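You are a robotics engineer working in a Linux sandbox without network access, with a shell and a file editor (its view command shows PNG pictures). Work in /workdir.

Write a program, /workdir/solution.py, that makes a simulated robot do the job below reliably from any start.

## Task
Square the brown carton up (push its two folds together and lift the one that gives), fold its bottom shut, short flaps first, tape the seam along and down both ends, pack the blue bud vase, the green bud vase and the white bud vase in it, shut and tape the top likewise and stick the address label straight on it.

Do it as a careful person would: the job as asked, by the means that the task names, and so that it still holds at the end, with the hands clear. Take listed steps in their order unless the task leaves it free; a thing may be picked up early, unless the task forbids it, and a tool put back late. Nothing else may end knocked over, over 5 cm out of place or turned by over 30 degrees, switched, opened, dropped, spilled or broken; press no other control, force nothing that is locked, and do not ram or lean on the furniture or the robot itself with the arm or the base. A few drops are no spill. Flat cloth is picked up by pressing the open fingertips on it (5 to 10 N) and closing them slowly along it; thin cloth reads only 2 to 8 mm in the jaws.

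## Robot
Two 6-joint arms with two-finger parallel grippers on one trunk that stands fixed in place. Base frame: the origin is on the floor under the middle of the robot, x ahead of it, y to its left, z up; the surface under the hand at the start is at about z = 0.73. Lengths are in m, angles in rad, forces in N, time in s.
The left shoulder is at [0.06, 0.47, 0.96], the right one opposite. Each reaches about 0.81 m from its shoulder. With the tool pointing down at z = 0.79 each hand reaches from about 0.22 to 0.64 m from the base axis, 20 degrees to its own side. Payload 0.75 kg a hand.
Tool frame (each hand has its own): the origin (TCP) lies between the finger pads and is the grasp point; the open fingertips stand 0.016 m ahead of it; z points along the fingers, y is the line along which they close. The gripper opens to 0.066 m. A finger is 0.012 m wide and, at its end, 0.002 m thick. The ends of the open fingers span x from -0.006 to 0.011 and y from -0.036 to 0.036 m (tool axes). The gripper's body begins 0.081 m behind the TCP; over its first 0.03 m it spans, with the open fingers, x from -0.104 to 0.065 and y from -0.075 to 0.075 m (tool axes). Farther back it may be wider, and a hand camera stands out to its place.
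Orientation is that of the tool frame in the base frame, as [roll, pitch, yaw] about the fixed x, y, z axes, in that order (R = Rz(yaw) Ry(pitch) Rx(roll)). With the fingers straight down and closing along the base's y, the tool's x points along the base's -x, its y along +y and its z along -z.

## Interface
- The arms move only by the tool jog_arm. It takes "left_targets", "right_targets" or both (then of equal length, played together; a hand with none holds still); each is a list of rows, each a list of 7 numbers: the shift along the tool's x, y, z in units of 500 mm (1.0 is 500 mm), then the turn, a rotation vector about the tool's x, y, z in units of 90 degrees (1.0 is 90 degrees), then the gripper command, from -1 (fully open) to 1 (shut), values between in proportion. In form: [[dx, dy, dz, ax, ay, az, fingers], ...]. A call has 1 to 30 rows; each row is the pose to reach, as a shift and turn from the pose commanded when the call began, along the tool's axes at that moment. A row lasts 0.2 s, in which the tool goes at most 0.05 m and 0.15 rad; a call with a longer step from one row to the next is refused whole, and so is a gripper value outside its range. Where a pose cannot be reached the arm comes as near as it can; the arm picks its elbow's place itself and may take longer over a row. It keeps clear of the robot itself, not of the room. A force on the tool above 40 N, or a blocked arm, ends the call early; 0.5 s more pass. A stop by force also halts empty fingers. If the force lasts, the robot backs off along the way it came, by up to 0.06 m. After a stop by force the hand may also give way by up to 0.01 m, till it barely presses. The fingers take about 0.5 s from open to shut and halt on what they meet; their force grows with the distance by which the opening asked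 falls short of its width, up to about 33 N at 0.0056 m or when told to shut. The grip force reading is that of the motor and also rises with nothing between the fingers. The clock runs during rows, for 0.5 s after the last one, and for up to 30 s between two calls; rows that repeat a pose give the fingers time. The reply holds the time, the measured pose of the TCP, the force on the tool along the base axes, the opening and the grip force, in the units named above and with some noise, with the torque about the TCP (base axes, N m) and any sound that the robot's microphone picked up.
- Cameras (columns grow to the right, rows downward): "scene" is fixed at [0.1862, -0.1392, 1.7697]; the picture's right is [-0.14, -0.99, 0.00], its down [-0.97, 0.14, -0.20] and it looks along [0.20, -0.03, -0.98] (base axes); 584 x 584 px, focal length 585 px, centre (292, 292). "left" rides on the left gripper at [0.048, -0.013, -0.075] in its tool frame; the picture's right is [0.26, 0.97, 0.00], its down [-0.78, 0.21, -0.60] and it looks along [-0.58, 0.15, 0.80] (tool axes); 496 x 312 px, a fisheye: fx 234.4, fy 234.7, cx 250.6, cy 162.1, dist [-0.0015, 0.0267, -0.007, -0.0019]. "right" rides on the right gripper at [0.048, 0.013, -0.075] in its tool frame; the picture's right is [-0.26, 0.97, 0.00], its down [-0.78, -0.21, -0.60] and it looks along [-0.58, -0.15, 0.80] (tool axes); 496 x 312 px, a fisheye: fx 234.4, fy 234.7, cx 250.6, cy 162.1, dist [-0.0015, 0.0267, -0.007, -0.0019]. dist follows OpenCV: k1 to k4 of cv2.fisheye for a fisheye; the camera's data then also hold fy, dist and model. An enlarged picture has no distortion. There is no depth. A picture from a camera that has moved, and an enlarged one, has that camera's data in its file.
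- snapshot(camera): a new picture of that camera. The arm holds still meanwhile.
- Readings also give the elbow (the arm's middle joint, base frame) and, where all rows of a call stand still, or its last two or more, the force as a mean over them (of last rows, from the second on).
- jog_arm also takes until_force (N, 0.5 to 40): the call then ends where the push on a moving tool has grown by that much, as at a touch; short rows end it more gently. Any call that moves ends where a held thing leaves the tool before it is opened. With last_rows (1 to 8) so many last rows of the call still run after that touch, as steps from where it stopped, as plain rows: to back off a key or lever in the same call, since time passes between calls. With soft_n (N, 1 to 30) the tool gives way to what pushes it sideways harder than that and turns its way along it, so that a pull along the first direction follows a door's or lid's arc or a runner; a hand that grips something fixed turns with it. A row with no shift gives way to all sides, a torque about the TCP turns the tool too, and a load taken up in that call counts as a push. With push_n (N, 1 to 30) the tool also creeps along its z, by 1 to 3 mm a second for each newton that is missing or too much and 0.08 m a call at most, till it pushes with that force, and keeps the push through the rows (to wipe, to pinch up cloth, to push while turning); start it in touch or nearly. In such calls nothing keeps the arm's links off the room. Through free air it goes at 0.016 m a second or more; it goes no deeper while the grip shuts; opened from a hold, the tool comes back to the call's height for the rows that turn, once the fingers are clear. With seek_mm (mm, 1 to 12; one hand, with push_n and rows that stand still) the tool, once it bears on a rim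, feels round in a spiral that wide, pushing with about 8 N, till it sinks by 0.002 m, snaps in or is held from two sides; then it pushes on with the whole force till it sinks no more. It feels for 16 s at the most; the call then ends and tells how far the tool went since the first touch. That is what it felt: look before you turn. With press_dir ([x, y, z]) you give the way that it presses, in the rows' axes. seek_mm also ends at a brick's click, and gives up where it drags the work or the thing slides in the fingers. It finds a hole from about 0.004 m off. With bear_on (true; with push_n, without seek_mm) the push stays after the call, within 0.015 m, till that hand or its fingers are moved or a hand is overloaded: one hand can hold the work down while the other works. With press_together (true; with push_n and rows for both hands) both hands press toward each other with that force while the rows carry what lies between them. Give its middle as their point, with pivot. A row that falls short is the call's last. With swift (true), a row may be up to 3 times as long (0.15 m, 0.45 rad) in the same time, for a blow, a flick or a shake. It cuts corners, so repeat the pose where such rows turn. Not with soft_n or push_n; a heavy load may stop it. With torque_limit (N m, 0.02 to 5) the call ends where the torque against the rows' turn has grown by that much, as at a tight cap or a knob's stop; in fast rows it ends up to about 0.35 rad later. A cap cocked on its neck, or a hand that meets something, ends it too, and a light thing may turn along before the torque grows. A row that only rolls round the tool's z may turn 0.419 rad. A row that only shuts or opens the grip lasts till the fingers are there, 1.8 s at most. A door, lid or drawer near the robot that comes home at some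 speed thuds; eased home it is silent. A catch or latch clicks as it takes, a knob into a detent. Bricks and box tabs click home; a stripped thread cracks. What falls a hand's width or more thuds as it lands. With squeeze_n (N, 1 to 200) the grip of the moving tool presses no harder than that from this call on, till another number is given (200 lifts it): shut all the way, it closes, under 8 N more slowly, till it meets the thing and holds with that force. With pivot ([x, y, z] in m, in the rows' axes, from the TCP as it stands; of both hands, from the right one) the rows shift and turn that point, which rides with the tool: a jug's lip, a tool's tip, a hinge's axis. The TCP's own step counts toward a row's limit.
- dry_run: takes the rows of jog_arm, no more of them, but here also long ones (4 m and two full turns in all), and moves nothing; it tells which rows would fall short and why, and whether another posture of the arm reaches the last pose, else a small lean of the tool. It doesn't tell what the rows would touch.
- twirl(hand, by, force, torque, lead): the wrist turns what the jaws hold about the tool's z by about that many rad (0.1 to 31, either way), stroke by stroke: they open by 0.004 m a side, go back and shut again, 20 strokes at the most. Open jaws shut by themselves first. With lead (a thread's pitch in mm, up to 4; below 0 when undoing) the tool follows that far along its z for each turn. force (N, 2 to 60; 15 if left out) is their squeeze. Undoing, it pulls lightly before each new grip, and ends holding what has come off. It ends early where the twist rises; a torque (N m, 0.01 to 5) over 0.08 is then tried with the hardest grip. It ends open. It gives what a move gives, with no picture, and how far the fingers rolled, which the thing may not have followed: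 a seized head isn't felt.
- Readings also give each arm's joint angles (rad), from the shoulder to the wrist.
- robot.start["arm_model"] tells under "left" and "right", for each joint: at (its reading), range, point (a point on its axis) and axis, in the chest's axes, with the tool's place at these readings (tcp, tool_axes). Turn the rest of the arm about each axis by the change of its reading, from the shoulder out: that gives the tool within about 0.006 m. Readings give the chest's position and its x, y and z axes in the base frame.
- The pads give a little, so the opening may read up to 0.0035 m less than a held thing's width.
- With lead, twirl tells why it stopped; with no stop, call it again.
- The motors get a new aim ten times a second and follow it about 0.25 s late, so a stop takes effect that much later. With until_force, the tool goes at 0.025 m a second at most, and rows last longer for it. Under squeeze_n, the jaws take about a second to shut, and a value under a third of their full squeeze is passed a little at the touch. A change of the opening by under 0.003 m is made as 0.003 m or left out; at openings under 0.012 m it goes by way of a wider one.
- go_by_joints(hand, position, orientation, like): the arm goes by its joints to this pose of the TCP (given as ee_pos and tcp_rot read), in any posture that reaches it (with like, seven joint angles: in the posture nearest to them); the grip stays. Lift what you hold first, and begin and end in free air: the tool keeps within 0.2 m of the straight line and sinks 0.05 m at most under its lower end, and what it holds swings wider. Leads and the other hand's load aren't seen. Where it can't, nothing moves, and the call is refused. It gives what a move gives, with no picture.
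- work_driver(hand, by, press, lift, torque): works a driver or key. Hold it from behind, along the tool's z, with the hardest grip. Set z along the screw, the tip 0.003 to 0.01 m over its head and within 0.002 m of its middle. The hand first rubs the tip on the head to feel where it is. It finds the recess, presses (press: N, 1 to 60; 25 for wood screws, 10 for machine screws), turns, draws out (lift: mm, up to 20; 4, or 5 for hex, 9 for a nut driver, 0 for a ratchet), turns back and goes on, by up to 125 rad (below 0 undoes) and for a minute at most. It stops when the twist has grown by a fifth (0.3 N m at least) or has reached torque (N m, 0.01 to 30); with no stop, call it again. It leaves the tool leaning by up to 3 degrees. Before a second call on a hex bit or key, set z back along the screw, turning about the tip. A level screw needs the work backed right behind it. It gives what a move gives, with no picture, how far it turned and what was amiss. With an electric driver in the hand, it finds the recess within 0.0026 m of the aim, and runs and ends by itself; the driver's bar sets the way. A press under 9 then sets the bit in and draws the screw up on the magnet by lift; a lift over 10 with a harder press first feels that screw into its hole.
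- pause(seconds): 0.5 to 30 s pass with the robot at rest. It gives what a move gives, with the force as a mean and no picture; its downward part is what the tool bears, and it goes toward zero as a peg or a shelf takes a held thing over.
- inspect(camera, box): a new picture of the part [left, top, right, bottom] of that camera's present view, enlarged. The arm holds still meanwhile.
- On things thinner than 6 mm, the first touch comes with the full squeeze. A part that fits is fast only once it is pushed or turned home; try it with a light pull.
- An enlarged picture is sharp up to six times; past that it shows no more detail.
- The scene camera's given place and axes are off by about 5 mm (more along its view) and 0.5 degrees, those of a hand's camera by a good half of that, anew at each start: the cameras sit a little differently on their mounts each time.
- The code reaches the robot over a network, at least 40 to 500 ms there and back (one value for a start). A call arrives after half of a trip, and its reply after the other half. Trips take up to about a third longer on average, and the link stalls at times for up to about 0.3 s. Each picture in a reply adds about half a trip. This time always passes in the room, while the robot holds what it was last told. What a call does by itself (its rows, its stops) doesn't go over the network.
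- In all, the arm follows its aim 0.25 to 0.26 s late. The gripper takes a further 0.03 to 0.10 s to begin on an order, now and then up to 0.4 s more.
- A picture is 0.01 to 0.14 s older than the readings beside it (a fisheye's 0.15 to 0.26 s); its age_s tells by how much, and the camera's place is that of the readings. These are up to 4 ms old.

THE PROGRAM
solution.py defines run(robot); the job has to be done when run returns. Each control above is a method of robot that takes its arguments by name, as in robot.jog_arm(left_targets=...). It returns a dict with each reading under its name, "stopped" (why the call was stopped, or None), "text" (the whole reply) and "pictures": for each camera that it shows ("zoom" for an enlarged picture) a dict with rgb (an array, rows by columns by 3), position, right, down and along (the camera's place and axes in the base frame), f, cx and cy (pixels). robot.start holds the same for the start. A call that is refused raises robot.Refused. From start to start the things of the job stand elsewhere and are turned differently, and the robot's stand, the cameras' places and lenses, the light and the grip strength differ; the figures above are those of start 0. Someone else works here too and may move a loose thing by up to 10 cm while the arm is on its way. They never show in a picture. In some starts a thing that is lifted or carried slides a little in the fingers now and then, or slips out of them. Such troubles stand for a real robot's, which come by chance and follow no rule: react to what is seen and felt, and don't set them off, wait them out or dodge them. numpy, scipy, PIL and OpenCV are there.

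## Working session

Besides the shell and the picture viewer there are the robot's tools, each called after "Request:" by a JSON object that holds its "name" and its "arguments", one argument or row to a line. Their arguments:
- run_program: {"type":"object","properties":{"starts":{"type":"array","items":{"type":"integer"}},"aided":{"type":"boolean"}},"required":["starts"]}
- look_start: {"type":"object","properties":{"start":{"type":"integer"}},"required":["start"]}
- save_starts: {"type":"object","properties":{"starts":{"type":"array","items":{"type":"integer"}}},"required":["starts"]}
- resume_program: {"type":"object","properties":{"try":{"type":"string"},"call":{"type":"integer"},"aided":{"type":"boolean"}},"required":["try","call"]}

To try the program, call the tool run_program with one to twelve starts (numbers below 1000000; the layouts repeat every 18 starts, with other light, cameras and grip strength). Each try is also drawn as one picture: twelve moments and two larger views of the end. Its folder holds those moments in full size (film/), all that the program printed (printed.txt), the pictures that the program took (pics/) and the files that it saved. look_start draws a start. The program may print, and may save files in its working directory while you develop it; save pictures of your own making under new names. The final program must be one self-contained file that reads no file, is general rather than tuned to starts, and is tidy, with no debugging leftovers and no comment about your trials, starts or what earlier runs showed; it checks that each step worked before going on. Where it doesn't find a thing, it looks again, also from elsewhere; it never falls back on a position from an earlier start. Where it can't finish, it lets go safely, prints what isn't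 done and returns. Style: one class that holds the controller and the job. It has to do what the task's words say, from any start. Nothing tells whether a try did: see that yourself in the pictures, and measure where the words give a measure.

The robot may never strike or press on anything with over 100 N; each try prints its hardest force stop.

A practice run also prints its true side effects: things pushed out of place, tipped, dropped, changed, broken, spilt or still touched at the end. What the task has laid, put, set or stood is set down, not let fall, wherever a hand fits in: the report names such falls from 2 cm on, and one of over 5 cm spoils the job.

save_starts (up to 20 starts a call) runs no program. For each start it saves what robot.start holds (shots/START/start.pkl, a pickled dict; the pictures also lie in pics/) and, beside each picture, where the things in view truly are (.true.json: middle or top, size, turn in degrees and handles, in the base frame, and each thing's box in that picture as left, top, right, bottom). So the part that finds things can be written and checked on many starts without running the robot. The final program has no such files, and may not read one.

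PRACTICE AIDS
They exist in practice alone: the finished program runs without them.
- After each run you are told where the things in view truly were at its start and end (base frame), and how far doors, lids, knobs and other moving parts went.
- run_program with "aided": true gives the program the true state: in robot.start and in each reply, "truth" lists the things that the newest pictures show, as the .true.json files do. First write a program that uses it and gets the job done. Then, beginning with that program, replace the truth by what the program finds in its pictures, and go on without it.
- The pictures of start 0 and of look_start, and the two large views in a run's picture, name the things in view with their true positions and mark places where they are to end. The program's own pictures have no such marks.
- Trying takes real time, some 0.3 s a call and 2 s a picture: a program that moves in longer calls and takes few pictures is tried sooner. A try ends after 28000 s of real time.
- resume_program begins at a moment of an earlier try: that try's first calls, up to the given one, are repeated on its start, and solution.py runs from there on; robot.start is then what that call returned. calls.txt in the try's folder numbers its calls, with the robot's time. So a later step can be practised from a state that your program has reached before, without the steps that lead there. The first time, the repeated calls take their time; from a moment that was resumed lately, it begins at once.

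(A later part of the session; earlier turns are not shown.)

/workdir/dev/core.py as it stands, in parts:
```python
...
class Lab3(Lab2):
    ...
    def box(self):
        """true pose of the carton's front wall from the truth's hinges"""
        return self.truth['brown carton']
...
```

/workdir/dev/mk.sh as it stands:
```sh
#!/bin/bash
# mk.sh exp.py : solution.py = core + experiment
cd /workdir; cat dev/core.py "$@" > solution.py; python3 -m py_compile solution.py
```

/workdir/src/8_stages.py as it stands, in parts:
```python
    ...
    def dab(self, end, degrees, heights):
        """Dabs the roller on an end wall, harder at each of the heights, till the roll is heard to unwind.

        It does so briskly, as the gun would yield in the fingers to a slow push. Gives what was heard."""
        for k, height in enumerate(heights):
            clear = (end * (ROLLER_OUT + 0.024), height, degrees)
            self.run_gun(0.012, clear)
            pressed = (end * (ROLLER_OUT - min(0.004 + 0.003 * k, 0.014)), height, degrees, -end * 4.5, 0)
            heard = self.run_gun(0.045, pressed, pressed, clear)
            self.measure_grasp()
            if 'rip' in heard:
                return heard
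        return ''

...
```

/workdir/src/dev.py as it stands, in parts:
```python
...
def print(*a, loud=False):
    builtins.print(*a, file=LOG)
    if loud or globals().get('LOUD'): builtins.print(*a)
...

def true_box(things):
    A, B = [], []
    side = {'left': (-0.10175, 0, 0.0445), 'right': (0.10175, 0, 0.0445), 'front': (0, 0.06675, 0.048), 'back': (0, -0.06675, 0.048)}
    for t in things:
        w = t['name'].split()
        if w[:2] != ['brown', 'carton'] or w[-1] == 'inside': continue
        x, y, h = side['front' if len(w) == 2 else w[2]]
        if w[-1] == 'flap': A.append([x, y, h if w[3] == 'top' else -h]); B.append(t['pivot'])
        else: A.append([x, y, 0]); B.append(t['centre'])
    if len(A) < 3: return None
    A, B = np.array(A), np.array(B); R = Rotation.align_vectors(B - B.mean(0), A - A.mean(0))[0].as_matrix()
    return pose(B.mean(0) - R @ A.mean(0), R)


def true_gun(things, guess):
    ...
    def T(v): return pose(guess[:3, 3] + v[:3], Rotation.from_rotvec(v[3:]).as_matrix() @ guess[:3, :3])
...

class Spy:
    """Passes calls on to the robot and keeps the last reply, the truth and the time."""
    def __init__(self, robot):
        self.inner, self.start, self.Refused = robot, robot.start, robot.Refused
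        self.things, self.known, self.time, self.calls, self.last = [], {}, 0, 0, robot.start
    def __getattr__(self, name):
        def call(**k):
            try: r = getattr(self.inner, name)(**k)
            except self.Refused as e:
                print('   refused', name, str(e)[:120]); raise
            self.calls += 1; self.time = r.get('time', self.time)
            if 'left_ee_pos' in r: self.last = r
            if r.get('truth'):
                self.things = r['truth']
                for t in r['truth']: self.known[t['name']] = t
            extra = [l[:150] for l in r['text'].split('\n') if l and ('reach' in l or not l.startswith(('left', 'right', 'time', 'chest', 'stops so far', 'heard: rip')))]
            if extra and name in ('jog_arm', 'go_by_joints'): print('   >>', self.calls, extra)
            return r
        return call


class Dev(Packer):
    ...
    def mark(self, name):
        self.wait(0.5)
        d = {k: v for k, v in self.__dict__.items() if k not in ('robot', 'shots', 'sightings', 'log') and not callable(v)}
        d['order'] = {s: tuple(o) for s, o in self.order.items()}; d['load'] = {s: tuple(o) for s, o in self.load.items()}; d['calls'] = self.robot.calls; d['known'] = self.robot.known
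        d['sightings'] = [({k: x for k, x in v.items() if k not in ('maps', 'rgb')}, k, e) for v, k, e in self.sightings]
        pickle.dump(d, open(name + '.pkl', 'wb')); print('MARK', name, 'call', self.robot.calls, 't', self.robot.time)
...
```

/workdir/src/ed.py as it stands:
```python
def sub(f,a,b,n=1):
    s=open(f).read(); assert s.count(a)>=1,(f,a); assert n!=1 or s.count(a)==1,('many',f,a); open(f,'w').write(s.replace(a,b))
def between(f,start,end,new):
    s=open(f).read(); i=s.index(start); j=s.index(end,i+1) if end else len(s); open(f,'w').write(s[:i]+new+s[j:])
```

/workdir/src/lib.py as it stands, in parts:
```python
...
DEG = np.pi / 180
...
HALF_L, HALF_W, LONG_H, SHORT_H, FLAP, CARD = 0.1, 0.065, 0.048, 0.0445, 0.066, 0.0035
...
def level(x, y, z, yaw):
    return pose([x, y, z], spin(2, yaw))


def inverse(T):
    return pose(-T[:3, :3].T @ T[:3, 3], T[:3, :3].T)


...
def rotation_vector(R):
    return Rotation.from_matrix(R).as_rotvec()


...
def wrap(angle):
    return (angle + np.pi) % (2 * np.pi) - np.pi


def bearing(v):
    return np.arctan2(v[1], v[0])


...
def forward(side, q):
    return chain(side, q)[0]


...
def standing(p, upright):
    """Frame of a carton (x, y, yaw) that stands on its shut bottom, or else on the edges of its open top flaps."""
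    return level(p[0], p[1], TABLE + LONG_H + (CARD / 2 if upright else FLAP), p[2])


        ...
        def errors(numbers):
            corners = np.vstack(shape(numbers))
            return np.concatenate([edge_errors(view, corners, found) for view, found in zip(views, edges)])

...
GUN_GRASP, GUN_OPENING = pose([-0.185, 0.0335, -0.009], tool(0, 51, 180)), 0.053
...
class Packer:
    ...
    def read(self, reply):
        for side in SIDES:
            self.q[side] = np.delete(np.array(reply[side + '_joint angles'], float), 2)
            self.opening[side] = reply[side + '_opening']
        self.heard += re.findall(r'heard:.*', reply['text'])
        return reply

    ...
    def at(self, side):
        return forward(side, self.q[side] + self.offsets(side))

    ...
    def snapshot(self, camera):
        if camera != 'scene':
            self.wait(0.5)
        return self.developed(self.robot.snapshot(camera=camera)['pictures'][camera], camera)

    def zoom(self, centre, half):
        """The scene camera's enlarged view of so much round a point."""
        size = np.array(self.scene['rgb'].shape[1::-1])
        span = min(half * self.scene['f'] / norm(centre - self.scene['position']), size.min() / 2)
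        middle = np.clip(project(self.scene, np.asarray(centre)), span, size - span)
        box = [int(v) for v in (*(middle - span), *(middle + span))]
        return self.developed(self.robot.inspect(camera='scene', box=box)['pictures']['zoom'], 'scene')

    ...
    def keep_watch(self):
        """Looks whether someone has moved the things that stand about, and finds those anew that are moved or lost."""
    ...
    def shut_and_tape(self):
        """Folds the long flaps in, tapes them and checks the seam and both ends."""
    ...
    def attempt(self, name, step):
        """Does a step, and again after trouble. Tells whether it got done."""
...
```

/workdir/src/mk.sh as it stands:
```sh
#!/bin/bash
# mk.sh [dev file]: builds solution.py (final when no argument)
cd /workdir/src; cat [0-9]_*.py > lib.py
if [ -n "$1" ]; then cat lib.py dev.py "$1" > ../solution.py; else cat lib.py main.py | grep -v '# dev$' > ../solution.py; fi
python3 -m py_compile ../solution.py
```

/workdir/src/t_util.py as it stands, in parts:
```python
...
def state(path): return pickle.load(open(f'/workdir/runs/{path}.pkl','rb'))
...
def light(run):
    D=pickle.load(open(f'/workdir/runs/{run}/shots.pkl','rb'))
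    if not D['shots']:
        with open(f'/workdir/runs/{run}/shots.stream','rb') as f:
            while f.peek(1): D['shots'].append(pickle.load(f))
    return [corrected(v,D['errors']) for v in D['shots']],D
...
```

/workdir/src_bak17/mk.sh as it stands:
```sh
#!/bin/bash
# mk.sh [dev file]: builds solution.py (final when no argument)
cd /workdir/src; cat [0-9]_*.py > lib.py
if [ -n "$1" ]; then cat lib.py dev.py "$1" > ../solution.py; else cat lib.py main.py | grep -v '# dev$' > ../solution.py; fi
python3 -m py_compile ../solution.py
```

View /workdir/view/a.png

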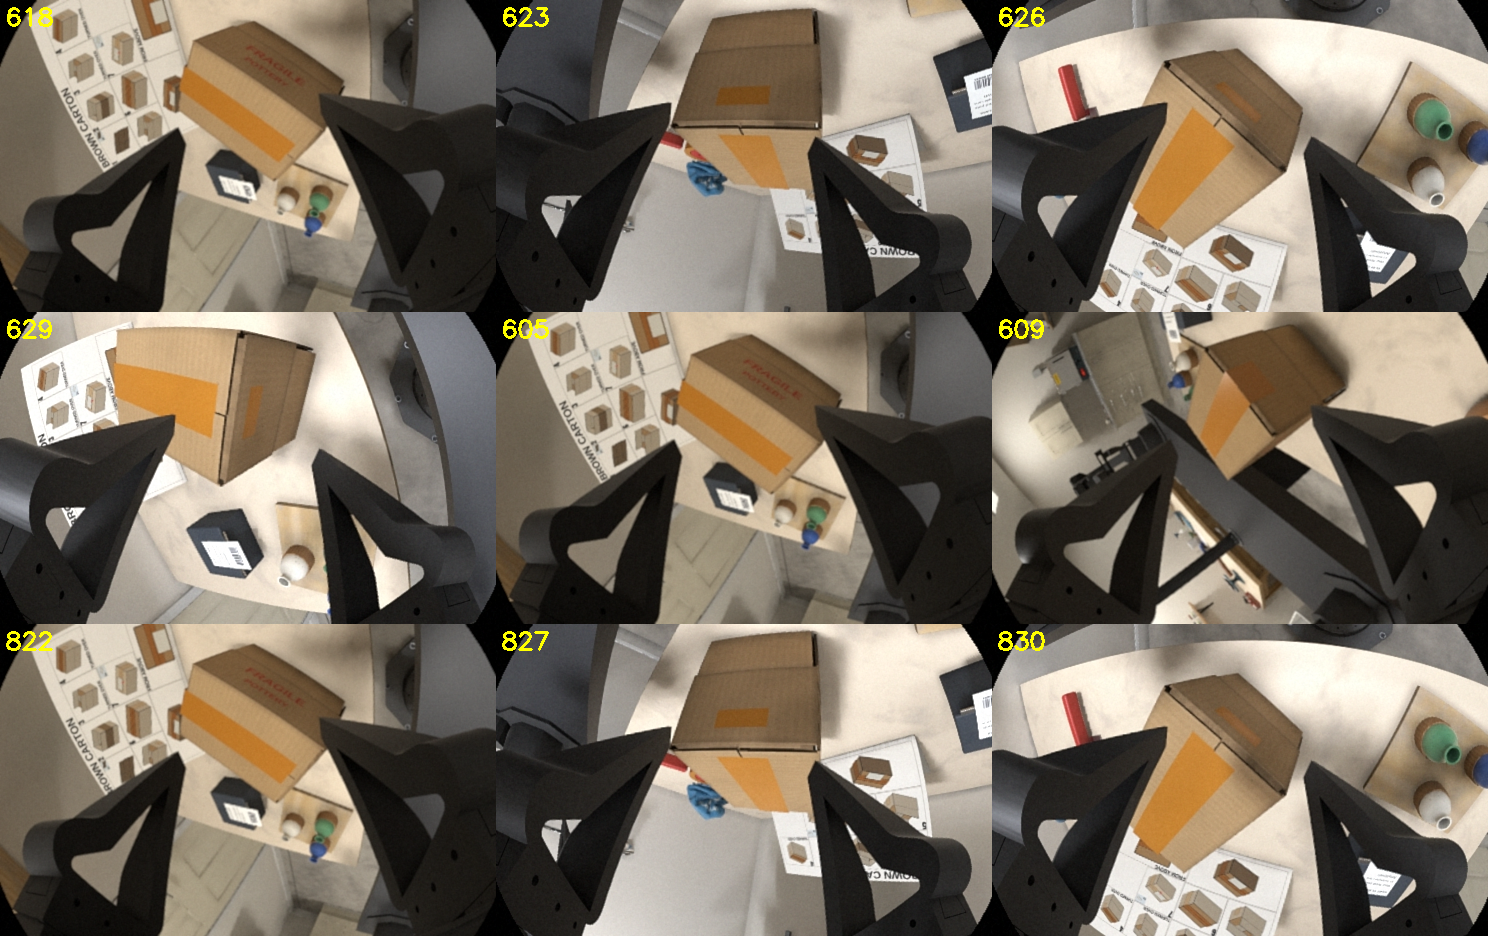

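View /workdir/view/b.png

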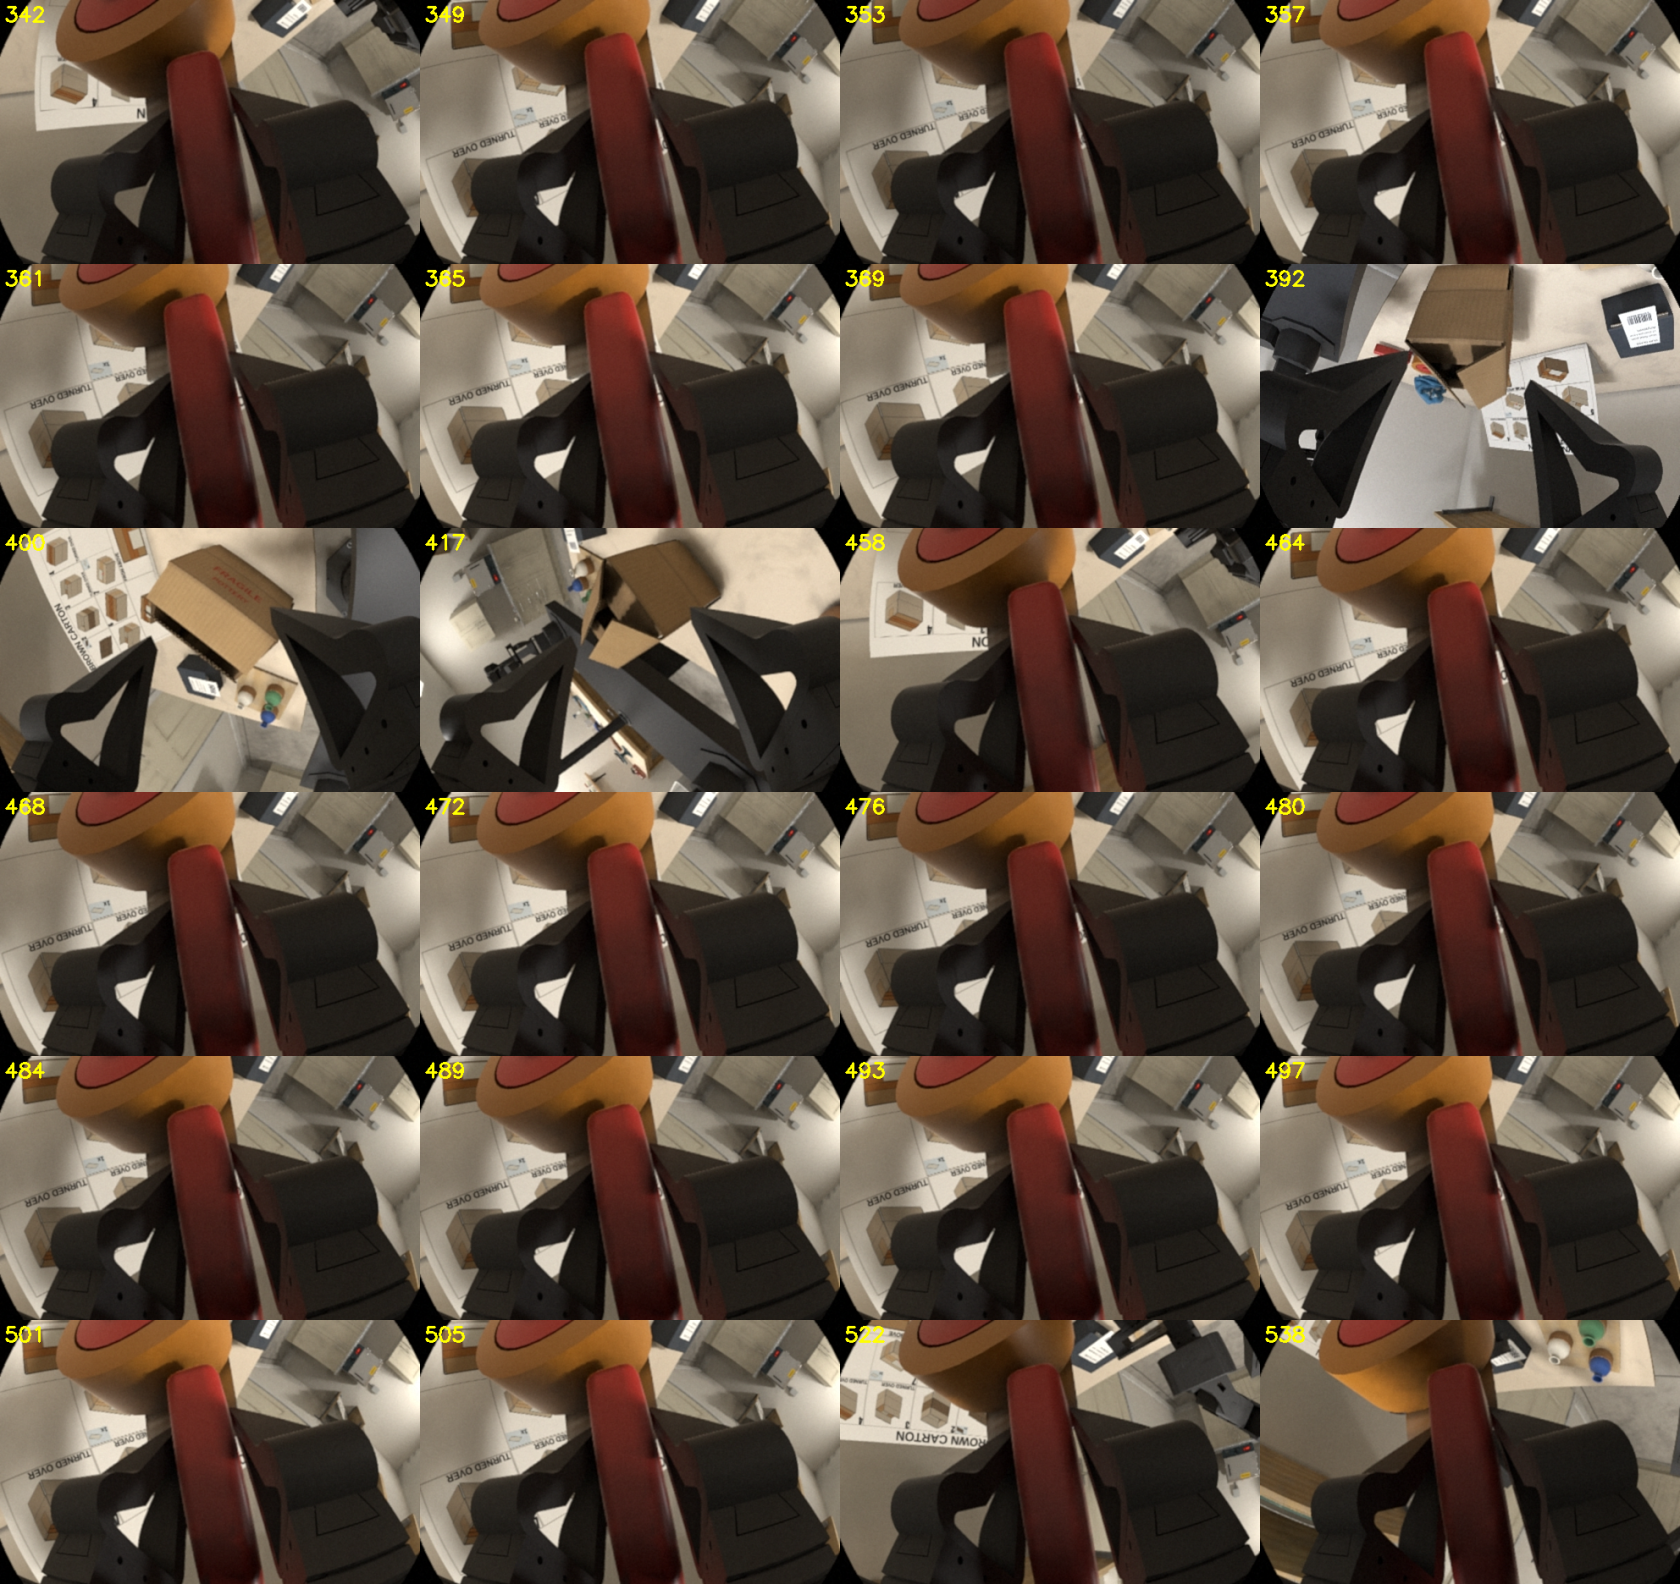

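```bash
cd /workdir/src; cat > x/s5.py <<'EOF'

def experiment(J):
    steps=J.steps()[:6]
    for name, step in steps[:5]: J.attempt(name, step)
    J.count+=1; J.mark('m5'); J.retrying=False; J.keep_watch()
    print('errors', J.errors[6:12]/DEG, J.errors[12:18], J.errors[18:24]/DEG, J.errors[24:30], loud=True)
    J.shut_and_tape()
EOF
./mk.sh x/s5.py; grep -n "# dev" 8_stages.py | cut -c1-220; cat ../dev/flt.sh
```

```text
25:        self.note('room', margin, push, gained)  # dev
39:            self.note('slid', self.board[:2] - self.board_home, (self.board[2] - heading) / DEG)  # dev
49:            self.note('margin', min(squaring_margins(flat, flat, blocks)), margin)  # dev
62:            self.note('dragged', flat * [1000, 1000, 1 / DEG], site * [1000, 1000, 1 / DEG], (self.tube[:3] - site) * [1000, 1000, 1 / DEG])  # dev
97:        self.note('touch', apply(inverse(left), tips()[0]), apply(inverse(right), tips()[1]))  # dev
101:        self.note('36', apply(inverse(left), tips()[0]), apply(inverse(right), tips()[1]), norm(np.subtract(*tips())))  # dev
108:        self.rep('90')  # dev
110:        self.rep('over')  # dev
113:        self.rep('alone')  # dev
115:        self.rep('bent')  # dev
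122:        self.note('pinch', self.opening[side])  # dev
135:        self.note('hold', hold)  # dev
175:        self.rep('spread')  # dev
187:        self.rep('tuck')  # dev
196:        self.rep('short')  # dev
212:        self.rep('long')  # dev
217:        self.rep('two')  # dev
221:        self.rep('held')  # dev
248:        self.note('gun near', share, hits)  # dev
267:        self.note('handle near', (place - self.gun) * [1000, 1000, 1 / DEG], share, hits)  # dev
287:        self.note('tip', hold, margin)  # dev
305:        self.note('hang', hold, margin)  # dev
337:            self.note('gun q', qs[0], qs[-1], ease(qs))  # dev
346:        self.note('handle', self.opening['right'], self.robot.last['right_grasp_force'])  # dev
359:        self.rep('laid')  # dev
371:        self.note('slip', slip[:3] * 1000, slip[3:] / DEG, [round(fit[1], 2) for fit in fits])  # dev
382:        self.note('gun', np.array(spots[-1]), (inverse(frame) @ self.at('right') @ inverse(self.grasp))[:3, 3] - LONG_H * Z, self.heard)  # dev
405:        self.note('lean', lean, far_elbow(frame, lean, self.grasp))  # dev
450:        self.note('redder', np.round(100 * (redness(0, 0.016) - np.maximum(redness(-0.042, 0.008), redness(0.042, 0.008)))))  # dev
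470:        views = self.legs(views, frame, side)  # dev
489:        self.rep('aside')  # dev
498:        self.rep('in')  # dev
500:        self.rep('ended')  # dev
526:        self.note('tow', side, hold, margin)  # dev
571:        self.note('vase', colour, (foot - self.vases[colour]) * 1000)  # dev
579:        self.note('seat', None if foot is None else 1000 * apply(inverse(frame), foot), self.opening[side])  # dev
594:            self.note('neck', self.opening[side])  # dev
626:        self.note('relay', spot, margin)  # dev
651:        self.rep('down')  # dev
665:            self.note('packed', colour, [round(float(np.nan_to_num(sample(view['maps'][c], project(view, spots[:, None] + 0.014 * RING))).mean(axis=1).max()), 2) for c in COLOURS])  # dev
667:                self.note('at', places[glaze > glaze.max() - 0.1, :2].mean(axis=0))  # dev
692:        self.note('label near', self.peeling, (now - self.label) * [1000, 1000, 1 / DEG], share)  # dev
715:            self.note('label', (found - guess) * [1000, 1000, 1 / DEG, 1 / DEG, 1000], share)  # dev
760:        self.note('label on', (found - guess) * [1000, 1000, 1 / DEG], score, share)  # dev
#!/bin/bash
# flt.sh RUN STEP : the log of one step without tracebacks
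awk "/^STEP $2 /,/^STEP $(($2+1)) /" /workdir/runs/$1/log.txt | grep -v "^  File\|^    [a-z~^].*(\|Traceback\|^ *[~^]*$\|^<run_path>" | cut -c1-${W:-150}
```

Request:
{"name": "run_program", "arguments": {
  "starts": [4094],
  "aided": true
}}

```text
start 4094: the program ran to its end; ended at 534 s after 343 calls; force stops 0; side effects: parcel back bottom is still touched; parcel front bottom is still touched; parcel gun is still touched; picture: runs/162_start4094/film.png
truly, at the start (base frame, m): brown carton middle [0.401, -0.127, 0.732], turned -82.0 degrees; bud vase middle [0.348, 0.215, 0.777], turned 75.0 degrees; brown carton inside top [0.359, -0.133, 0.798], turned -82.0 degrees; bud vase middle [0.331, 0.12, 0.777], turned 75.0 degrees; bud vase middle [0.42, 0.15, 0.777], turned 75.0 degrees; address label middle [0.538, 0.106, 0.805], turned -89.0 degrees; brown carton left bottom flap middle [0.319, -0.103, 0.738], turned to 0.0 degrees (shut 90.0, open 0.0); brown carton front bottom flap middle [0.321, -0.138, 0.732], turned to 0.0 degrees (shut 90.0, open 0.0); brown carton left wall middle [0.396, -0.092, 0.738], turned to 2.0 degrees (shut 90.0, open 0.0); brown carton back bottom flap middle [0.339, -0.267, 0.74], turned to 0.0 degrees (shut 90.0, open 0.0); vase board middle [0.377, 0.157, 0.736], turned -105.0 degrees; brown carton back wall middle [0.42, -0.255, 0.74], turned to 178.0 degrees (shut 90.0, open 0.0); brown carton left top flap middle [0.473, -0.081, 0.738], turned to 0.0 degrees (shut 90.0, open 0.0); brown carton front top flap middle [0.482, -0.115, 0.732], turned to 0.0 degrees (shut 90.0, open 0.0); label feeder middle [0.57, 0.106, 0.767], turned -89.0 degrees; brown carton back top flap middle [0.5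, -0.244, 0.74], turned to 0.0 degrees (shut 90.0, open 0.0)
truly, at the end (base frame, m): brown carton middle [0.354, -0.207, 0.844], turned -41.0 degrees; bud vase middle [0.348, 0.215, 0.777], turned 75.0 degrees; brown carton inside top [0.398, -0.157, 0.886], turned -41.0 degrees; bud vase middle [0.331, 0.12, 0.777], turned 75.0 degrees; bud vase middle [0.42, 0.15, 0.777], turned 75.0 degrees; address label middle [0.538, 0.106, 0.805], turned -89.0 degrees; brown carton left bottom flap middle [0.347, -0.112, 0.888], turned to 90.1 degrees (shut 90.0, open 0.0); brown carton front bottom flap middle [0.376, -0.182, 0.892], turned to 90.4 degrees (shut 90.0, open 0.0); brown carton back bottom flap middle [0.422, -0.132, 0.892], turned to 90.4 degrees (shut 90.0, open 0.0); red tape gun middle [0.593, -0.334, 0.963], turned 135.0 degrees; brown carton left wall middle [0.323, -0.09, 0.844], turned to 89.4 degrees (shut 90.0, open 0.0); brown carton back wall middle [0.444, -0.107, 0.844], turned to 90.6 degrees (shut 90.0, open 0.0); brown carton right bottom flap middle [0.451, -0.202, 0.888], turned to 90.1 degrees (shut 90.0, open 0.0); brown carton left top flap middle [0.323, -0.09, 0.766], turned to -0.0 degrees (shut 90.0, open 0.0); brown carton right wall middle [0.476, -0.224, 0.844], turned to 89.4 degrees (shut 90.0, open 0.0); brown carton back top flap middle [0.443, -0.107, 0.763], turned to 0.6 degrees (shut 90.0, open 0.0)
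truly, parts that move: brown carton left bottom flap turns from 90 (shut) to 0 (open) degrees: 0 at the start, 0 to 140.2 on the way, 90.1 at the end; brown carton front bottom flap turns from 90 (shut) to 0 (open) degrees: 0 at the start, -18.5 to 90.4 on the way, 90.4 at the end; brown carton left wall turns from 90 (shut) to 0 (open) degrees: 2 at the start, 2 to 135 on the way, 89.4 at the end; brown carton back bottom flap turns from 90 (shut) to 0 (open) degrees: 0 at the start, -28 to 90.4 on the way, 90.4 at the end; brown carton back wall turns from 90 (shut) to 0 (open) degrees: 178 at the start, 45 to 178 on the way, 90.6 at the end; brown carton left top flap turns from 90 (shut) to 0 (open) degrees: 0 at the start, 0 to 0 on the way, -0 at the end; brown carton front top flap turns from 90 (shut) to 0 (open) degrees: 0 at the start, 0 to 2.4 on the way, 1.7 at the end; brown carton back top flap turns from 90 (shut) to 0 (open) degrees: 0 at the start, 0 to 1.4 on the way, 0.6 at the end
errors [ 0.239  0.178  0.041 -0.7    1.19  -2.443] [ 0.005  0.001 -0.001 -0.005 -0.004 -0.   ] [-0.47  -0.313  0.195  2.299  1.845  0.677] [-0.     0.001 -0.004  0.004  0.002 -0.   ]
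Traceback (most recent call last):
  File "solution.py", line 2811, in run
    try: experiment(job)
         ~~~~~~~~~~^^^^^
  File "solution.py", line 2821, in experiment
    J.shut_and_tape()
    ~~~~~~~~~~~~~~~^^
  File "solution.py", line 2545, in shut_and_tape
    self.tape_seam()
    ~~~~~~~~~~~~~~^^
  File "solution.py", line 2214, in tape_seam
    self.start_tape()
    ~~~~~~~~~~~~~~~^^
  File "solution.py", line 2141, in start_tape
    raise Trouble('the tape did not stick to the wall')
<run_path>.Trouble: the tape did not stick to the wall

end 533.7 calls 343 real 337 step 5 MB 233
```

```bash
cd /workdir; awk '/^MARK m5/,0' runs/162_start4094/log.txt | cut -c1-200 | grep -v "^  File\|^    [a-zA-Z~^]" | head -60; echo; W=170 dev/flt.sh 160_start4091 5 | head -60
```

```text
MARK m5 call 267 t 428.5
   watch [0.0, 0.0, 0.0, 0.0, 0.01]
errors [ 0.239  0.178  0.041 -0.7    1.19  -2.443] [ 0.005  0.001 -0.001 -0.005 -0.004 -0.   ] [-0.47  -0.313  0.195  2.299  1.845  0.677] [-0.     0.001 -0.004  0.004  0.002 -0.   ]
   box [ 0.393 -0.165] [137.825  88.53   81.243  -7.389  86.499 -11.575] [] 0.8113522537562604
   still [ 0.302 -0.815] [-0.166  0.469  1.164  0.235 -0.098 -0.817] 0.8701298701298701
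  long l [ 0.386 -0.14   0.896] e[-4  0  0] F[ 2 -2 12] r [ 0.368 -0.167  0.899] e[ 0 -3  2] F[-4 -3 17]
  two l [ 0.362 -0.141  0.896] e[-4  2  0] F[ 11 -15   5] r [ 0.368 -0.166  0.899] e[ 0 -1  2] F[-2 -1 16]
  held l [ 0.359 -0.138  0.896] e[-7  6 -1] F[ 3 -5 11] r [ 0.332 -0.203  0.965] e[-2 -1 -2] F[9 7 0]
   gun fit 2 0 [ 0.566 -0.531  9.063] [0.5  0.7  0.71] 122
   gun q [-0.376 -0.105  2.6    1.459  0.329  1.257] [-0.376  0.45   2.61   2.549  0.612  0.072] 0.2485209945744375
   gun near 1.0 63
   handle 0.0218 20.0
   slip [ 3.387 -0.882  1.127] [-0.564 -8.388  0.273] [0.95]
   still [3.156 5.608] [ 0.019 -0.366  0.     0.    -1.118  0.   ] 1.0
   slip [ 0.419 -0.06   0.106] [0.015 1.74  0.55 ] [0.89, 0.86]
   lean 124 1.1384186549351802
   gun [ -0.14   0.   115.  ] [-0.139 -0.     0.001] []
   gun [ -0.14   -0.039 120.   ] [-0.14  -0.001 -0.039] []
   gun [ -0.14   -0.039 120.   ] [-0.138 -0.    -0.038] []
   slip [3.613 0.386 2.617] [ 0.37  -0.476 -1.364] [0.7, 0.88]
   gun [ -0.14   -0.038 120.   ] [-0.139 -0.    -0.038] []
   gun [ -0.14   -0.038 120.   ] [-0.141  0.    -0.038] []
   slip [-0.054  0.652  0.197] [ 0.341 -0.59  -0.279] [0.86, 0.88]
   gun [ -0.14   -0.037 120.   ] [-0.14   0.    -0.037] []
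   gun [ -0.14   -0.037 120.   ] [-0.141  0.001 -0.036] []
   slip [ 0.238 -0.219  0.013] [0.041 0.122 0.044] [0.86, 0.86]
   gun [ -0.14   -0.033 120.   ] [-0.141  0.001 -0.034] []
   gun [ -0.14   -0.033 120.   ] [-0.138  0.002 -0.032] []
   slip [0.308 0.143 0.08 ] [0.09  0.027 0.499] [0.84, 0.86]
   gun [ -0.14   -0.028 120.   ] [-0.139  0.002 -0.028] []
   gun [ -0.14   -0.028 120.   ] [-0.139  0.001 -0.029] []
   slip [ 0.512 -0.677  0.018] [-0.001 -0.154 -0.143] [0.86, 0.86]
   gun [ -0.14   -0.024 120.   ] [-0.139  0.001 -0.026] []
   gun [ -0.14   -0.024 120.   ] [-0.139  0.001 -0.023] []
   slip [0.389 0.323 0.226] [ 0.277 -0.316  0.302] [0.86, 0.84]
Traceback (most recent call last):
<run_path>.Trouble: the tape did not stick to the wall

end 533.7 calls 343 real 337 step 5 MB 233

STEP 5 shutting and taping the bottom
   watch [0.0, 0.0, 0.0, 0.0, 0.0]
   box [ 0.387 -0.154] [139.796  88.256  88.226 -13.44   90.071  -8.452] [] 0.846815834767642
   still [-0.31  -0.448] [ 0.203  0.003 -0.456  0.245  0.028  1.004] 0.8364485981308412
   box [ 0.4   -0.172] [142.51   87.241  87.382 -13.566  90.504  -9.307] [] 0.8285229202037352
   still [ 0.162 -1.07 ] [ 0.382 -0.064  1.748  0.633  0.018  1.202] 0.8165137614678899
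  long l [ 0.393 -0.147  0.899] e[-1  1  2] F[ 4 -7 13] r [ 0.377 -0.177  0.899] e[ 3 -2  2] F[-2 -1 15]
  two l [ 0.368 -0.152  0.899] e[-2  2  2] F[ 10 -17   7] r [ 0.376 -0.176  0.899] e[ 2 -1  2] F[-2 -1 14]
  held l [ 0.364 -0.15   0.898] e[-6  3  2] F[  8 -11  14] r [ 0.343 -0.215  0.966] e[ 0 -1 -1] F[ 8  6 -2]
   gun fit 2 0 [  0.578  -0.506 -16.686] [0.54 0.74 0.67] 117
   gun q [ 0.354 -0.004  2.475 -1.341  0.399 -1.29 ] [ 0.354  0.472  2.484 -2.319  0.543 -0.216] 0.31519891863155564
   gun near 1.0 63
   handle 0.0218 20.3
   slip [ 3.698 -1.454 -0.281] [-0.467 -8.976 -0.14 ] [0.98]
   still [1.323 2.98 ] [-1.82   0.271  0.     0.    -0.115  0.   ] 1.0
   slip [-0.155  0.052  0.218] [0.138 0.028 0.332] [0.98, 0.98]
   lean 120 0.9809545810509591
   gun [ -0.14   0.   115.  ] [-0.137 -0.001  0.003] []
   gun [ -0.14   -0.039 120.   ] [-0.138 -0.001 -0.039] []
   gun [ -0.14   -0.039 120.   ] [-0.138  0.002 -0.038] []
   slip [0.039 0.412 0.144] [ 0.741  1.442 -2.484] [0.89, 0.89]
   gun [ -0.14   -0.038 120.   ] [-0.139 -0.002 -0.037] []
   gun [ -0.14   -0.038 120.   ] [-0.139  0.    -0.037] ['heard: rip']
   slip [0.306 0.458 0.191] [ 0.584 -0.489 -0.277] [0.91, 0.89]
   gun [ -0.14   -0.012 120.   ] [-0.139 -0.    -0.012] []
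   gun [ -0.14   -0.012 120.   ] [-0.139 -0.001 -0.011] []
   slip [ 0.744 -0.303  0.078] [ 0.215 -0.175  0.022] [0.91, 0.91]
   gun [ -0.14   -0.012 120.   ] [-0.14  -0.    -0.012] []
   gun [ -0.14   -0.012 120.   ] [-0.138  0.001 -0.012] ['heard: rip']
   slip [0.917 0.118 0.274] [ 0.05  -1.236  1.473] [0.91, 0.91]
   gun [-0.09   0.017 85.   ] [-0.092 -0.003  0.018] []
   gun [-0.09   0.013 85.     2.     3.   ] [-0.086 -0.002  0.014] []
   gun [-0.09   0.013 85.     0.     6.   ] [-0.085 -0.002  0.014] ['heard: rip']
   gun [-0.09   0.014 85.     2.     3.   ] [-0.083  0.001  0.015] []
   gun [-0.05   0.014 85.     2.     3.   ] [-0.048 -0.     0.014] ['heard: rip']
   gun [-0.05   0.014 85.     0.     6.   ] [-0.048  0.001  0.014] ['heard: rip']
   gun [-0.05   0.014 85.     2.     3.   ] [-0.047  0.     0.014] []
   gun [-0.01   0.014 85.     2.     3.   ] [-0.009 -0.     0.014] []
   gun [-0.01   0.014 85.     0.     6.   ] [-0.009  0.     0.014] ['heard: rip']
   gun [-0.01   0.015 85.     2.     3.   ] [-0.008  0.002  0.014] []
   slip [ 0.311 -0.316  0.282] [-0.176 -1.338  1.861] [0.96, 0.98]
  aside l [ 0.411 -0.112  0.9  ] e[1 0 2] F[-2  0 17] r [ 0.433 -0.171  1.086] e[-2  0  2] F[ 2  1 -7]
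   gun [ 0.023  0.015 82.     2.     3.   ] [ 0.027 -0.001  0.014] []
   gun [ 0.023  0.015 82.     0.     6.   ] [0.026 0.001 0.014] ['heard: rip']
   gun [ 0.023  0.015 82.     2.     3.   ] [0.026 0.002 0.015] []
   gun [ 0.057  0.015 69.     2.     3.   ] [ 0.059 -0.001  0.014] ['heard: rip']
   gun [ 0.057  0.015 69.     0.     6.   ] [0.055 0.002 0.013] ['heard: rip']
   gun [ 0.057  0.014 69.     2.     3.   ] [0.057 0.    0.014] []
   gun [ 0.09   0.014 57.     2.     3.   ] [ 0.091 -0.002  0.014] []
   gun [ 0.09   0.014 57.     0.     6.   ] [ 0.091 -0.001  0.014] ['heard: rip']
   gun [ 0.09   0.014 57.     2.     3.   ] [ 0.09  -0.001  0.014] []
   gun [ 0.097  0.014 55.     2.     3.   ] [0.098 0.    0.014] []
   slip [-0.399 -0.531  0.185] [-0.08  -0.017 -0.398] [1.0, 1.0]
   gun [ 0.136  0.018 40.   ] [ 0.134 -0.002  0.021] []
  in l [ 0.392 -0.133  0.9  ] e[-3 -1  2] F[  9 -11  23] r [0.221 0.002 1.051] e[1 0 4] F[ 1 -8 -5]
   gun [ 0.14  -0.012 23.   ] [ 0.138 -0.    -0.007] []
   gun [ 0.14  -0.012 23.   ] [ 0.137  0.001 -0.01 ] []
   slip [ 1.101 -1.712  0.067] [-0.939 -1.496  4.803] [0.93, 0.95]
   gun [ 0.14  -0.012 23.   ] [ 0.137  0.002 -0.01 ] []
   gun [ 0.14  -0.012 23.   ] [ 0.137  0.003 -0.01 ] []
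```

```bash
cd /workdir/src; cat > t81.py <<'EOF'
from t_util import *
import importlib.util
src=open('dev.py').read(); exec(src[src.index('def true_box'):src.index('class Spy')])
V,D=light(sys.argv[1]); a=int(sys.argv[2]); b=int(sys.argv[3]) if len(sys.argv)>3 else 9999
for v in V:
    if not a<=v['call']<=b: continue
    B=true_box(v['truth']); g=[t for t in v['truth'] if t['name']=='red tape gun']
    H=forward('right',v['qs']['right']+v['errors'][18:24])
    s=f"{v['call']} {v['camera'][0]} "
    if B is not None: s+=f"box {B[:3,3]} {bearing(B[:3,0])/DEG:.1f} z{B[:3,2]} "
    if g:
        G0=H@inverse(GUN_GRASP); G=true_gun(v['truth'],G0); Dl=inverse(G0)@G
        s+=f"gun {G[:3,3]} off {np.round(rotation_vector(Dl[:3,:3])/DEG,1)} {np.round(1000*Dl[:3,3])}"
    print(s)
EOF
python3 t81.py 162_start4094 255; python3 -c "
from t_util import *
d=state('162_start4094/m5'); print(d['box'], d['box'][2]/DEG, d['site'], d['site'][2]/DEG, d['gun'])"
```

```text
255 s box [ 0.398 -0.166  0.844] -42.3 z[-0.002  0.001 -1.   ] 
259 l box [ 0.398 -0.166  0.844] -42.5 z[-0.001  0.001 -1.   ] 
264 r box [ 0.398 -0.166  0.844] -42.3 z[-0.002  0.001 -1.   ] 
266 s box [ 0.398 -0.166  0.844] -42.3 z[-0.002  0.001 -1.   ] 
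270 s box [ 0.398 -0.166  0.844] -42.3 z[-0.002  0.001 -1.   ] 
273 s box [ 0.398 -0.166  0.844] -42.3 z[-0.002  0.001 -1.   ] 
276 l box [ 0.398 -0.166  0.844] -42.5 z[-0.001  0.001 -1.   ] 
280 r box [ 0.398 -0.166  0.844] -42.3 z[-0.002  0.001 -1.   ] 
287 s box [ 0.398 -0.166  0.844] -42.4 z[-0.001  0.001 -1.   ] 
296 s box [ 0.402 -0.161  0.844] -42.0 z[-0.     0.001 -1.   ] 
300 r box [ 0.402 -0.161  0.844] -42.0 z[-0.     0.001 -1.   ] 
306 r box [ 0.402 -0.161  0.844] -42.0 z[-0.001  0.002 -1.   ] gun [ 0.572 -0.534  0.759] off [-0.3  0.1  0.6] [  6.  -3. -39.]
312 r box [ 0.402 -0.16   0.844] -42.2 z[-0.001  0.001 -1.   ] gun [ 0.573 -0.535  0.851] off [-0.6  9.3 -0. ] [  6.  -4. -30.]
313 s box [ 0.402 -0.16   0.844] -42.2 z[-0.001  0.001 -1.   ] gun [ 0.573 -0.535  0.851] off [-0.6  9.3 -0. ] [  6.  -4. -30.]
317 r box [ 0.402 -0.16   0.844] -42.2 z[-0.001  0.001 -1.   ] gun [ 0.467 -0.299  0.94 ] off [-1.7  8.9  0.1] [  2.   9. -27.]
323 r box [ 0.402 -0.16   0.844] -42.1 z[-0.001  0.001 -1.   ] gun [ 0.515 -0.253  0.845] off [1.5 9.2 0.9] [  4.  12. -31.]
327 r box [ 0.401 -0.16   0.844] -42.2 z[-0.002 -0.    -1.   ] gun [ 0.515 -0.254  0.852] off [-0.2  9.3  1. ] [  3.  11. -30.]
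331 r box [ 0.401 -0.16   0.844] -41.9 z[-0.001  0.001 -1.   ] gun [ 0.512 -0.257  0.854] off [-0.   9.2  0.8] [  4.  11. -30.]
335 r box [ 0.4   -0.159  0.844] -41.8 z[-0.002  0.    -1.   ] gun [ 0.51  -0.255  0.856] off [-0.  9.  1.] [  5.  11. -30.]
339 r box [ 0.4   -0.158  0.844] -41.6 z[-0.     0.001 -1.   ] gun [ 0.512 -0.256  0.861] off [0.4 9.  0.8] [  5.  12. -30.]
343 r box [ 0.399 -0.157  0.844] -41.5 z[-0.001 -0.    -1.   ] gun [ 0.508 -0.255  0.867] off [-1.5  8.9  0.6] [  7.  10. -28.]
[ 0.394 -0.165  2.406  1.543  1.449 -0.133  1.523 -0.201] 137.8395162249875 [ 0.4   -0.17   2.478] 142.0 [ 0.566 -0.532  0.152]
```

```bash
cd /workdir/src; cat > x/s6.py <<'EOF'

def instrument(J, pictures=True):
    plain = J.measure_grasp; J.glog = []; last = [None]
    def measure(*a):
        plain(*a)
        F = standing(J.box, J.upright); G0 = J.at('right') @ inverse(J.grasp); L = inverse(F) @ G0
        if abs(L[2, 2]) > 0.5: return
        key = round(L[0, 3] / 0.03), round(L[2, 3] / 0.05)
        if pictures and key != last[0]:
            J.zoom(F[:3, 3] + 0.1 * Z, 0.27); J.snapshot('left')
            J.glog.append((J.robot.calls, J.box.copy(), J.upright, G0, J.grasp))
            pickle.dump(J.glog, open('glog.pkl', 'wb'))
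        last[0] = key
        G, B = true_gun(J.robot.things, G0), true_box(J.robot.things)
        if G is None or B is None: return
        Bt = level(*B[:3, 3], J.box[2] + wrap(2 * (bearing(B[:3, 0]) - J.box[2])) / 2); T = inverse(Bt) @ G
        print('   ERR at', np.round(1000 * (L[:3, 3] - LONG_H * Z)), 'lean %.0f' % (np.arctan2(-L[2, 0], -L[0, 0]) / DEG), 'rel', np.round(1000 * (T - L)[:3, 3]), 'gun', np.round(1000 * F[:3, :3].T @ (G - G0)[:3, 3]), 'box', np.round(1000 * F[:3, :3].T @ (Bt - F)[:3, 3]), 'rot', np.round(rotation_vector(L[:3, :3].T @ T[:3, :3]) / DEG, 1))
    J.measure_grasp = measure

def experiment(J):
    if 'STATE' not in globals():
        for name, step in J.steps()[:5]: J.attempt(name, step)
        J.count+=1; J.mark('m5')
    J.retrying=False; J.keep_watch(); instrument(J)
    J.shut_and_tape()
EOF
python3 - <<'EOF'
from ed import *
sub('8_stages.py', "min(0.004 + 0.003 * k, 0.014)", "0.004 - 0.003 * k")
sub('8_stages.py', "ROLLER_OUT - 0.004 - 0.003 * k", "ROLLER_OUT - 0.004 - 0.003 * k")
EOF
grep -n "pressed = " 8_stages.py; ./mk.sh x/s6.py
```

```text
392:            pressed = (end * (ROLLER_OUT - 0.004 - 0.003 * k), height, degrees, -end * 4.5, 0)
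```

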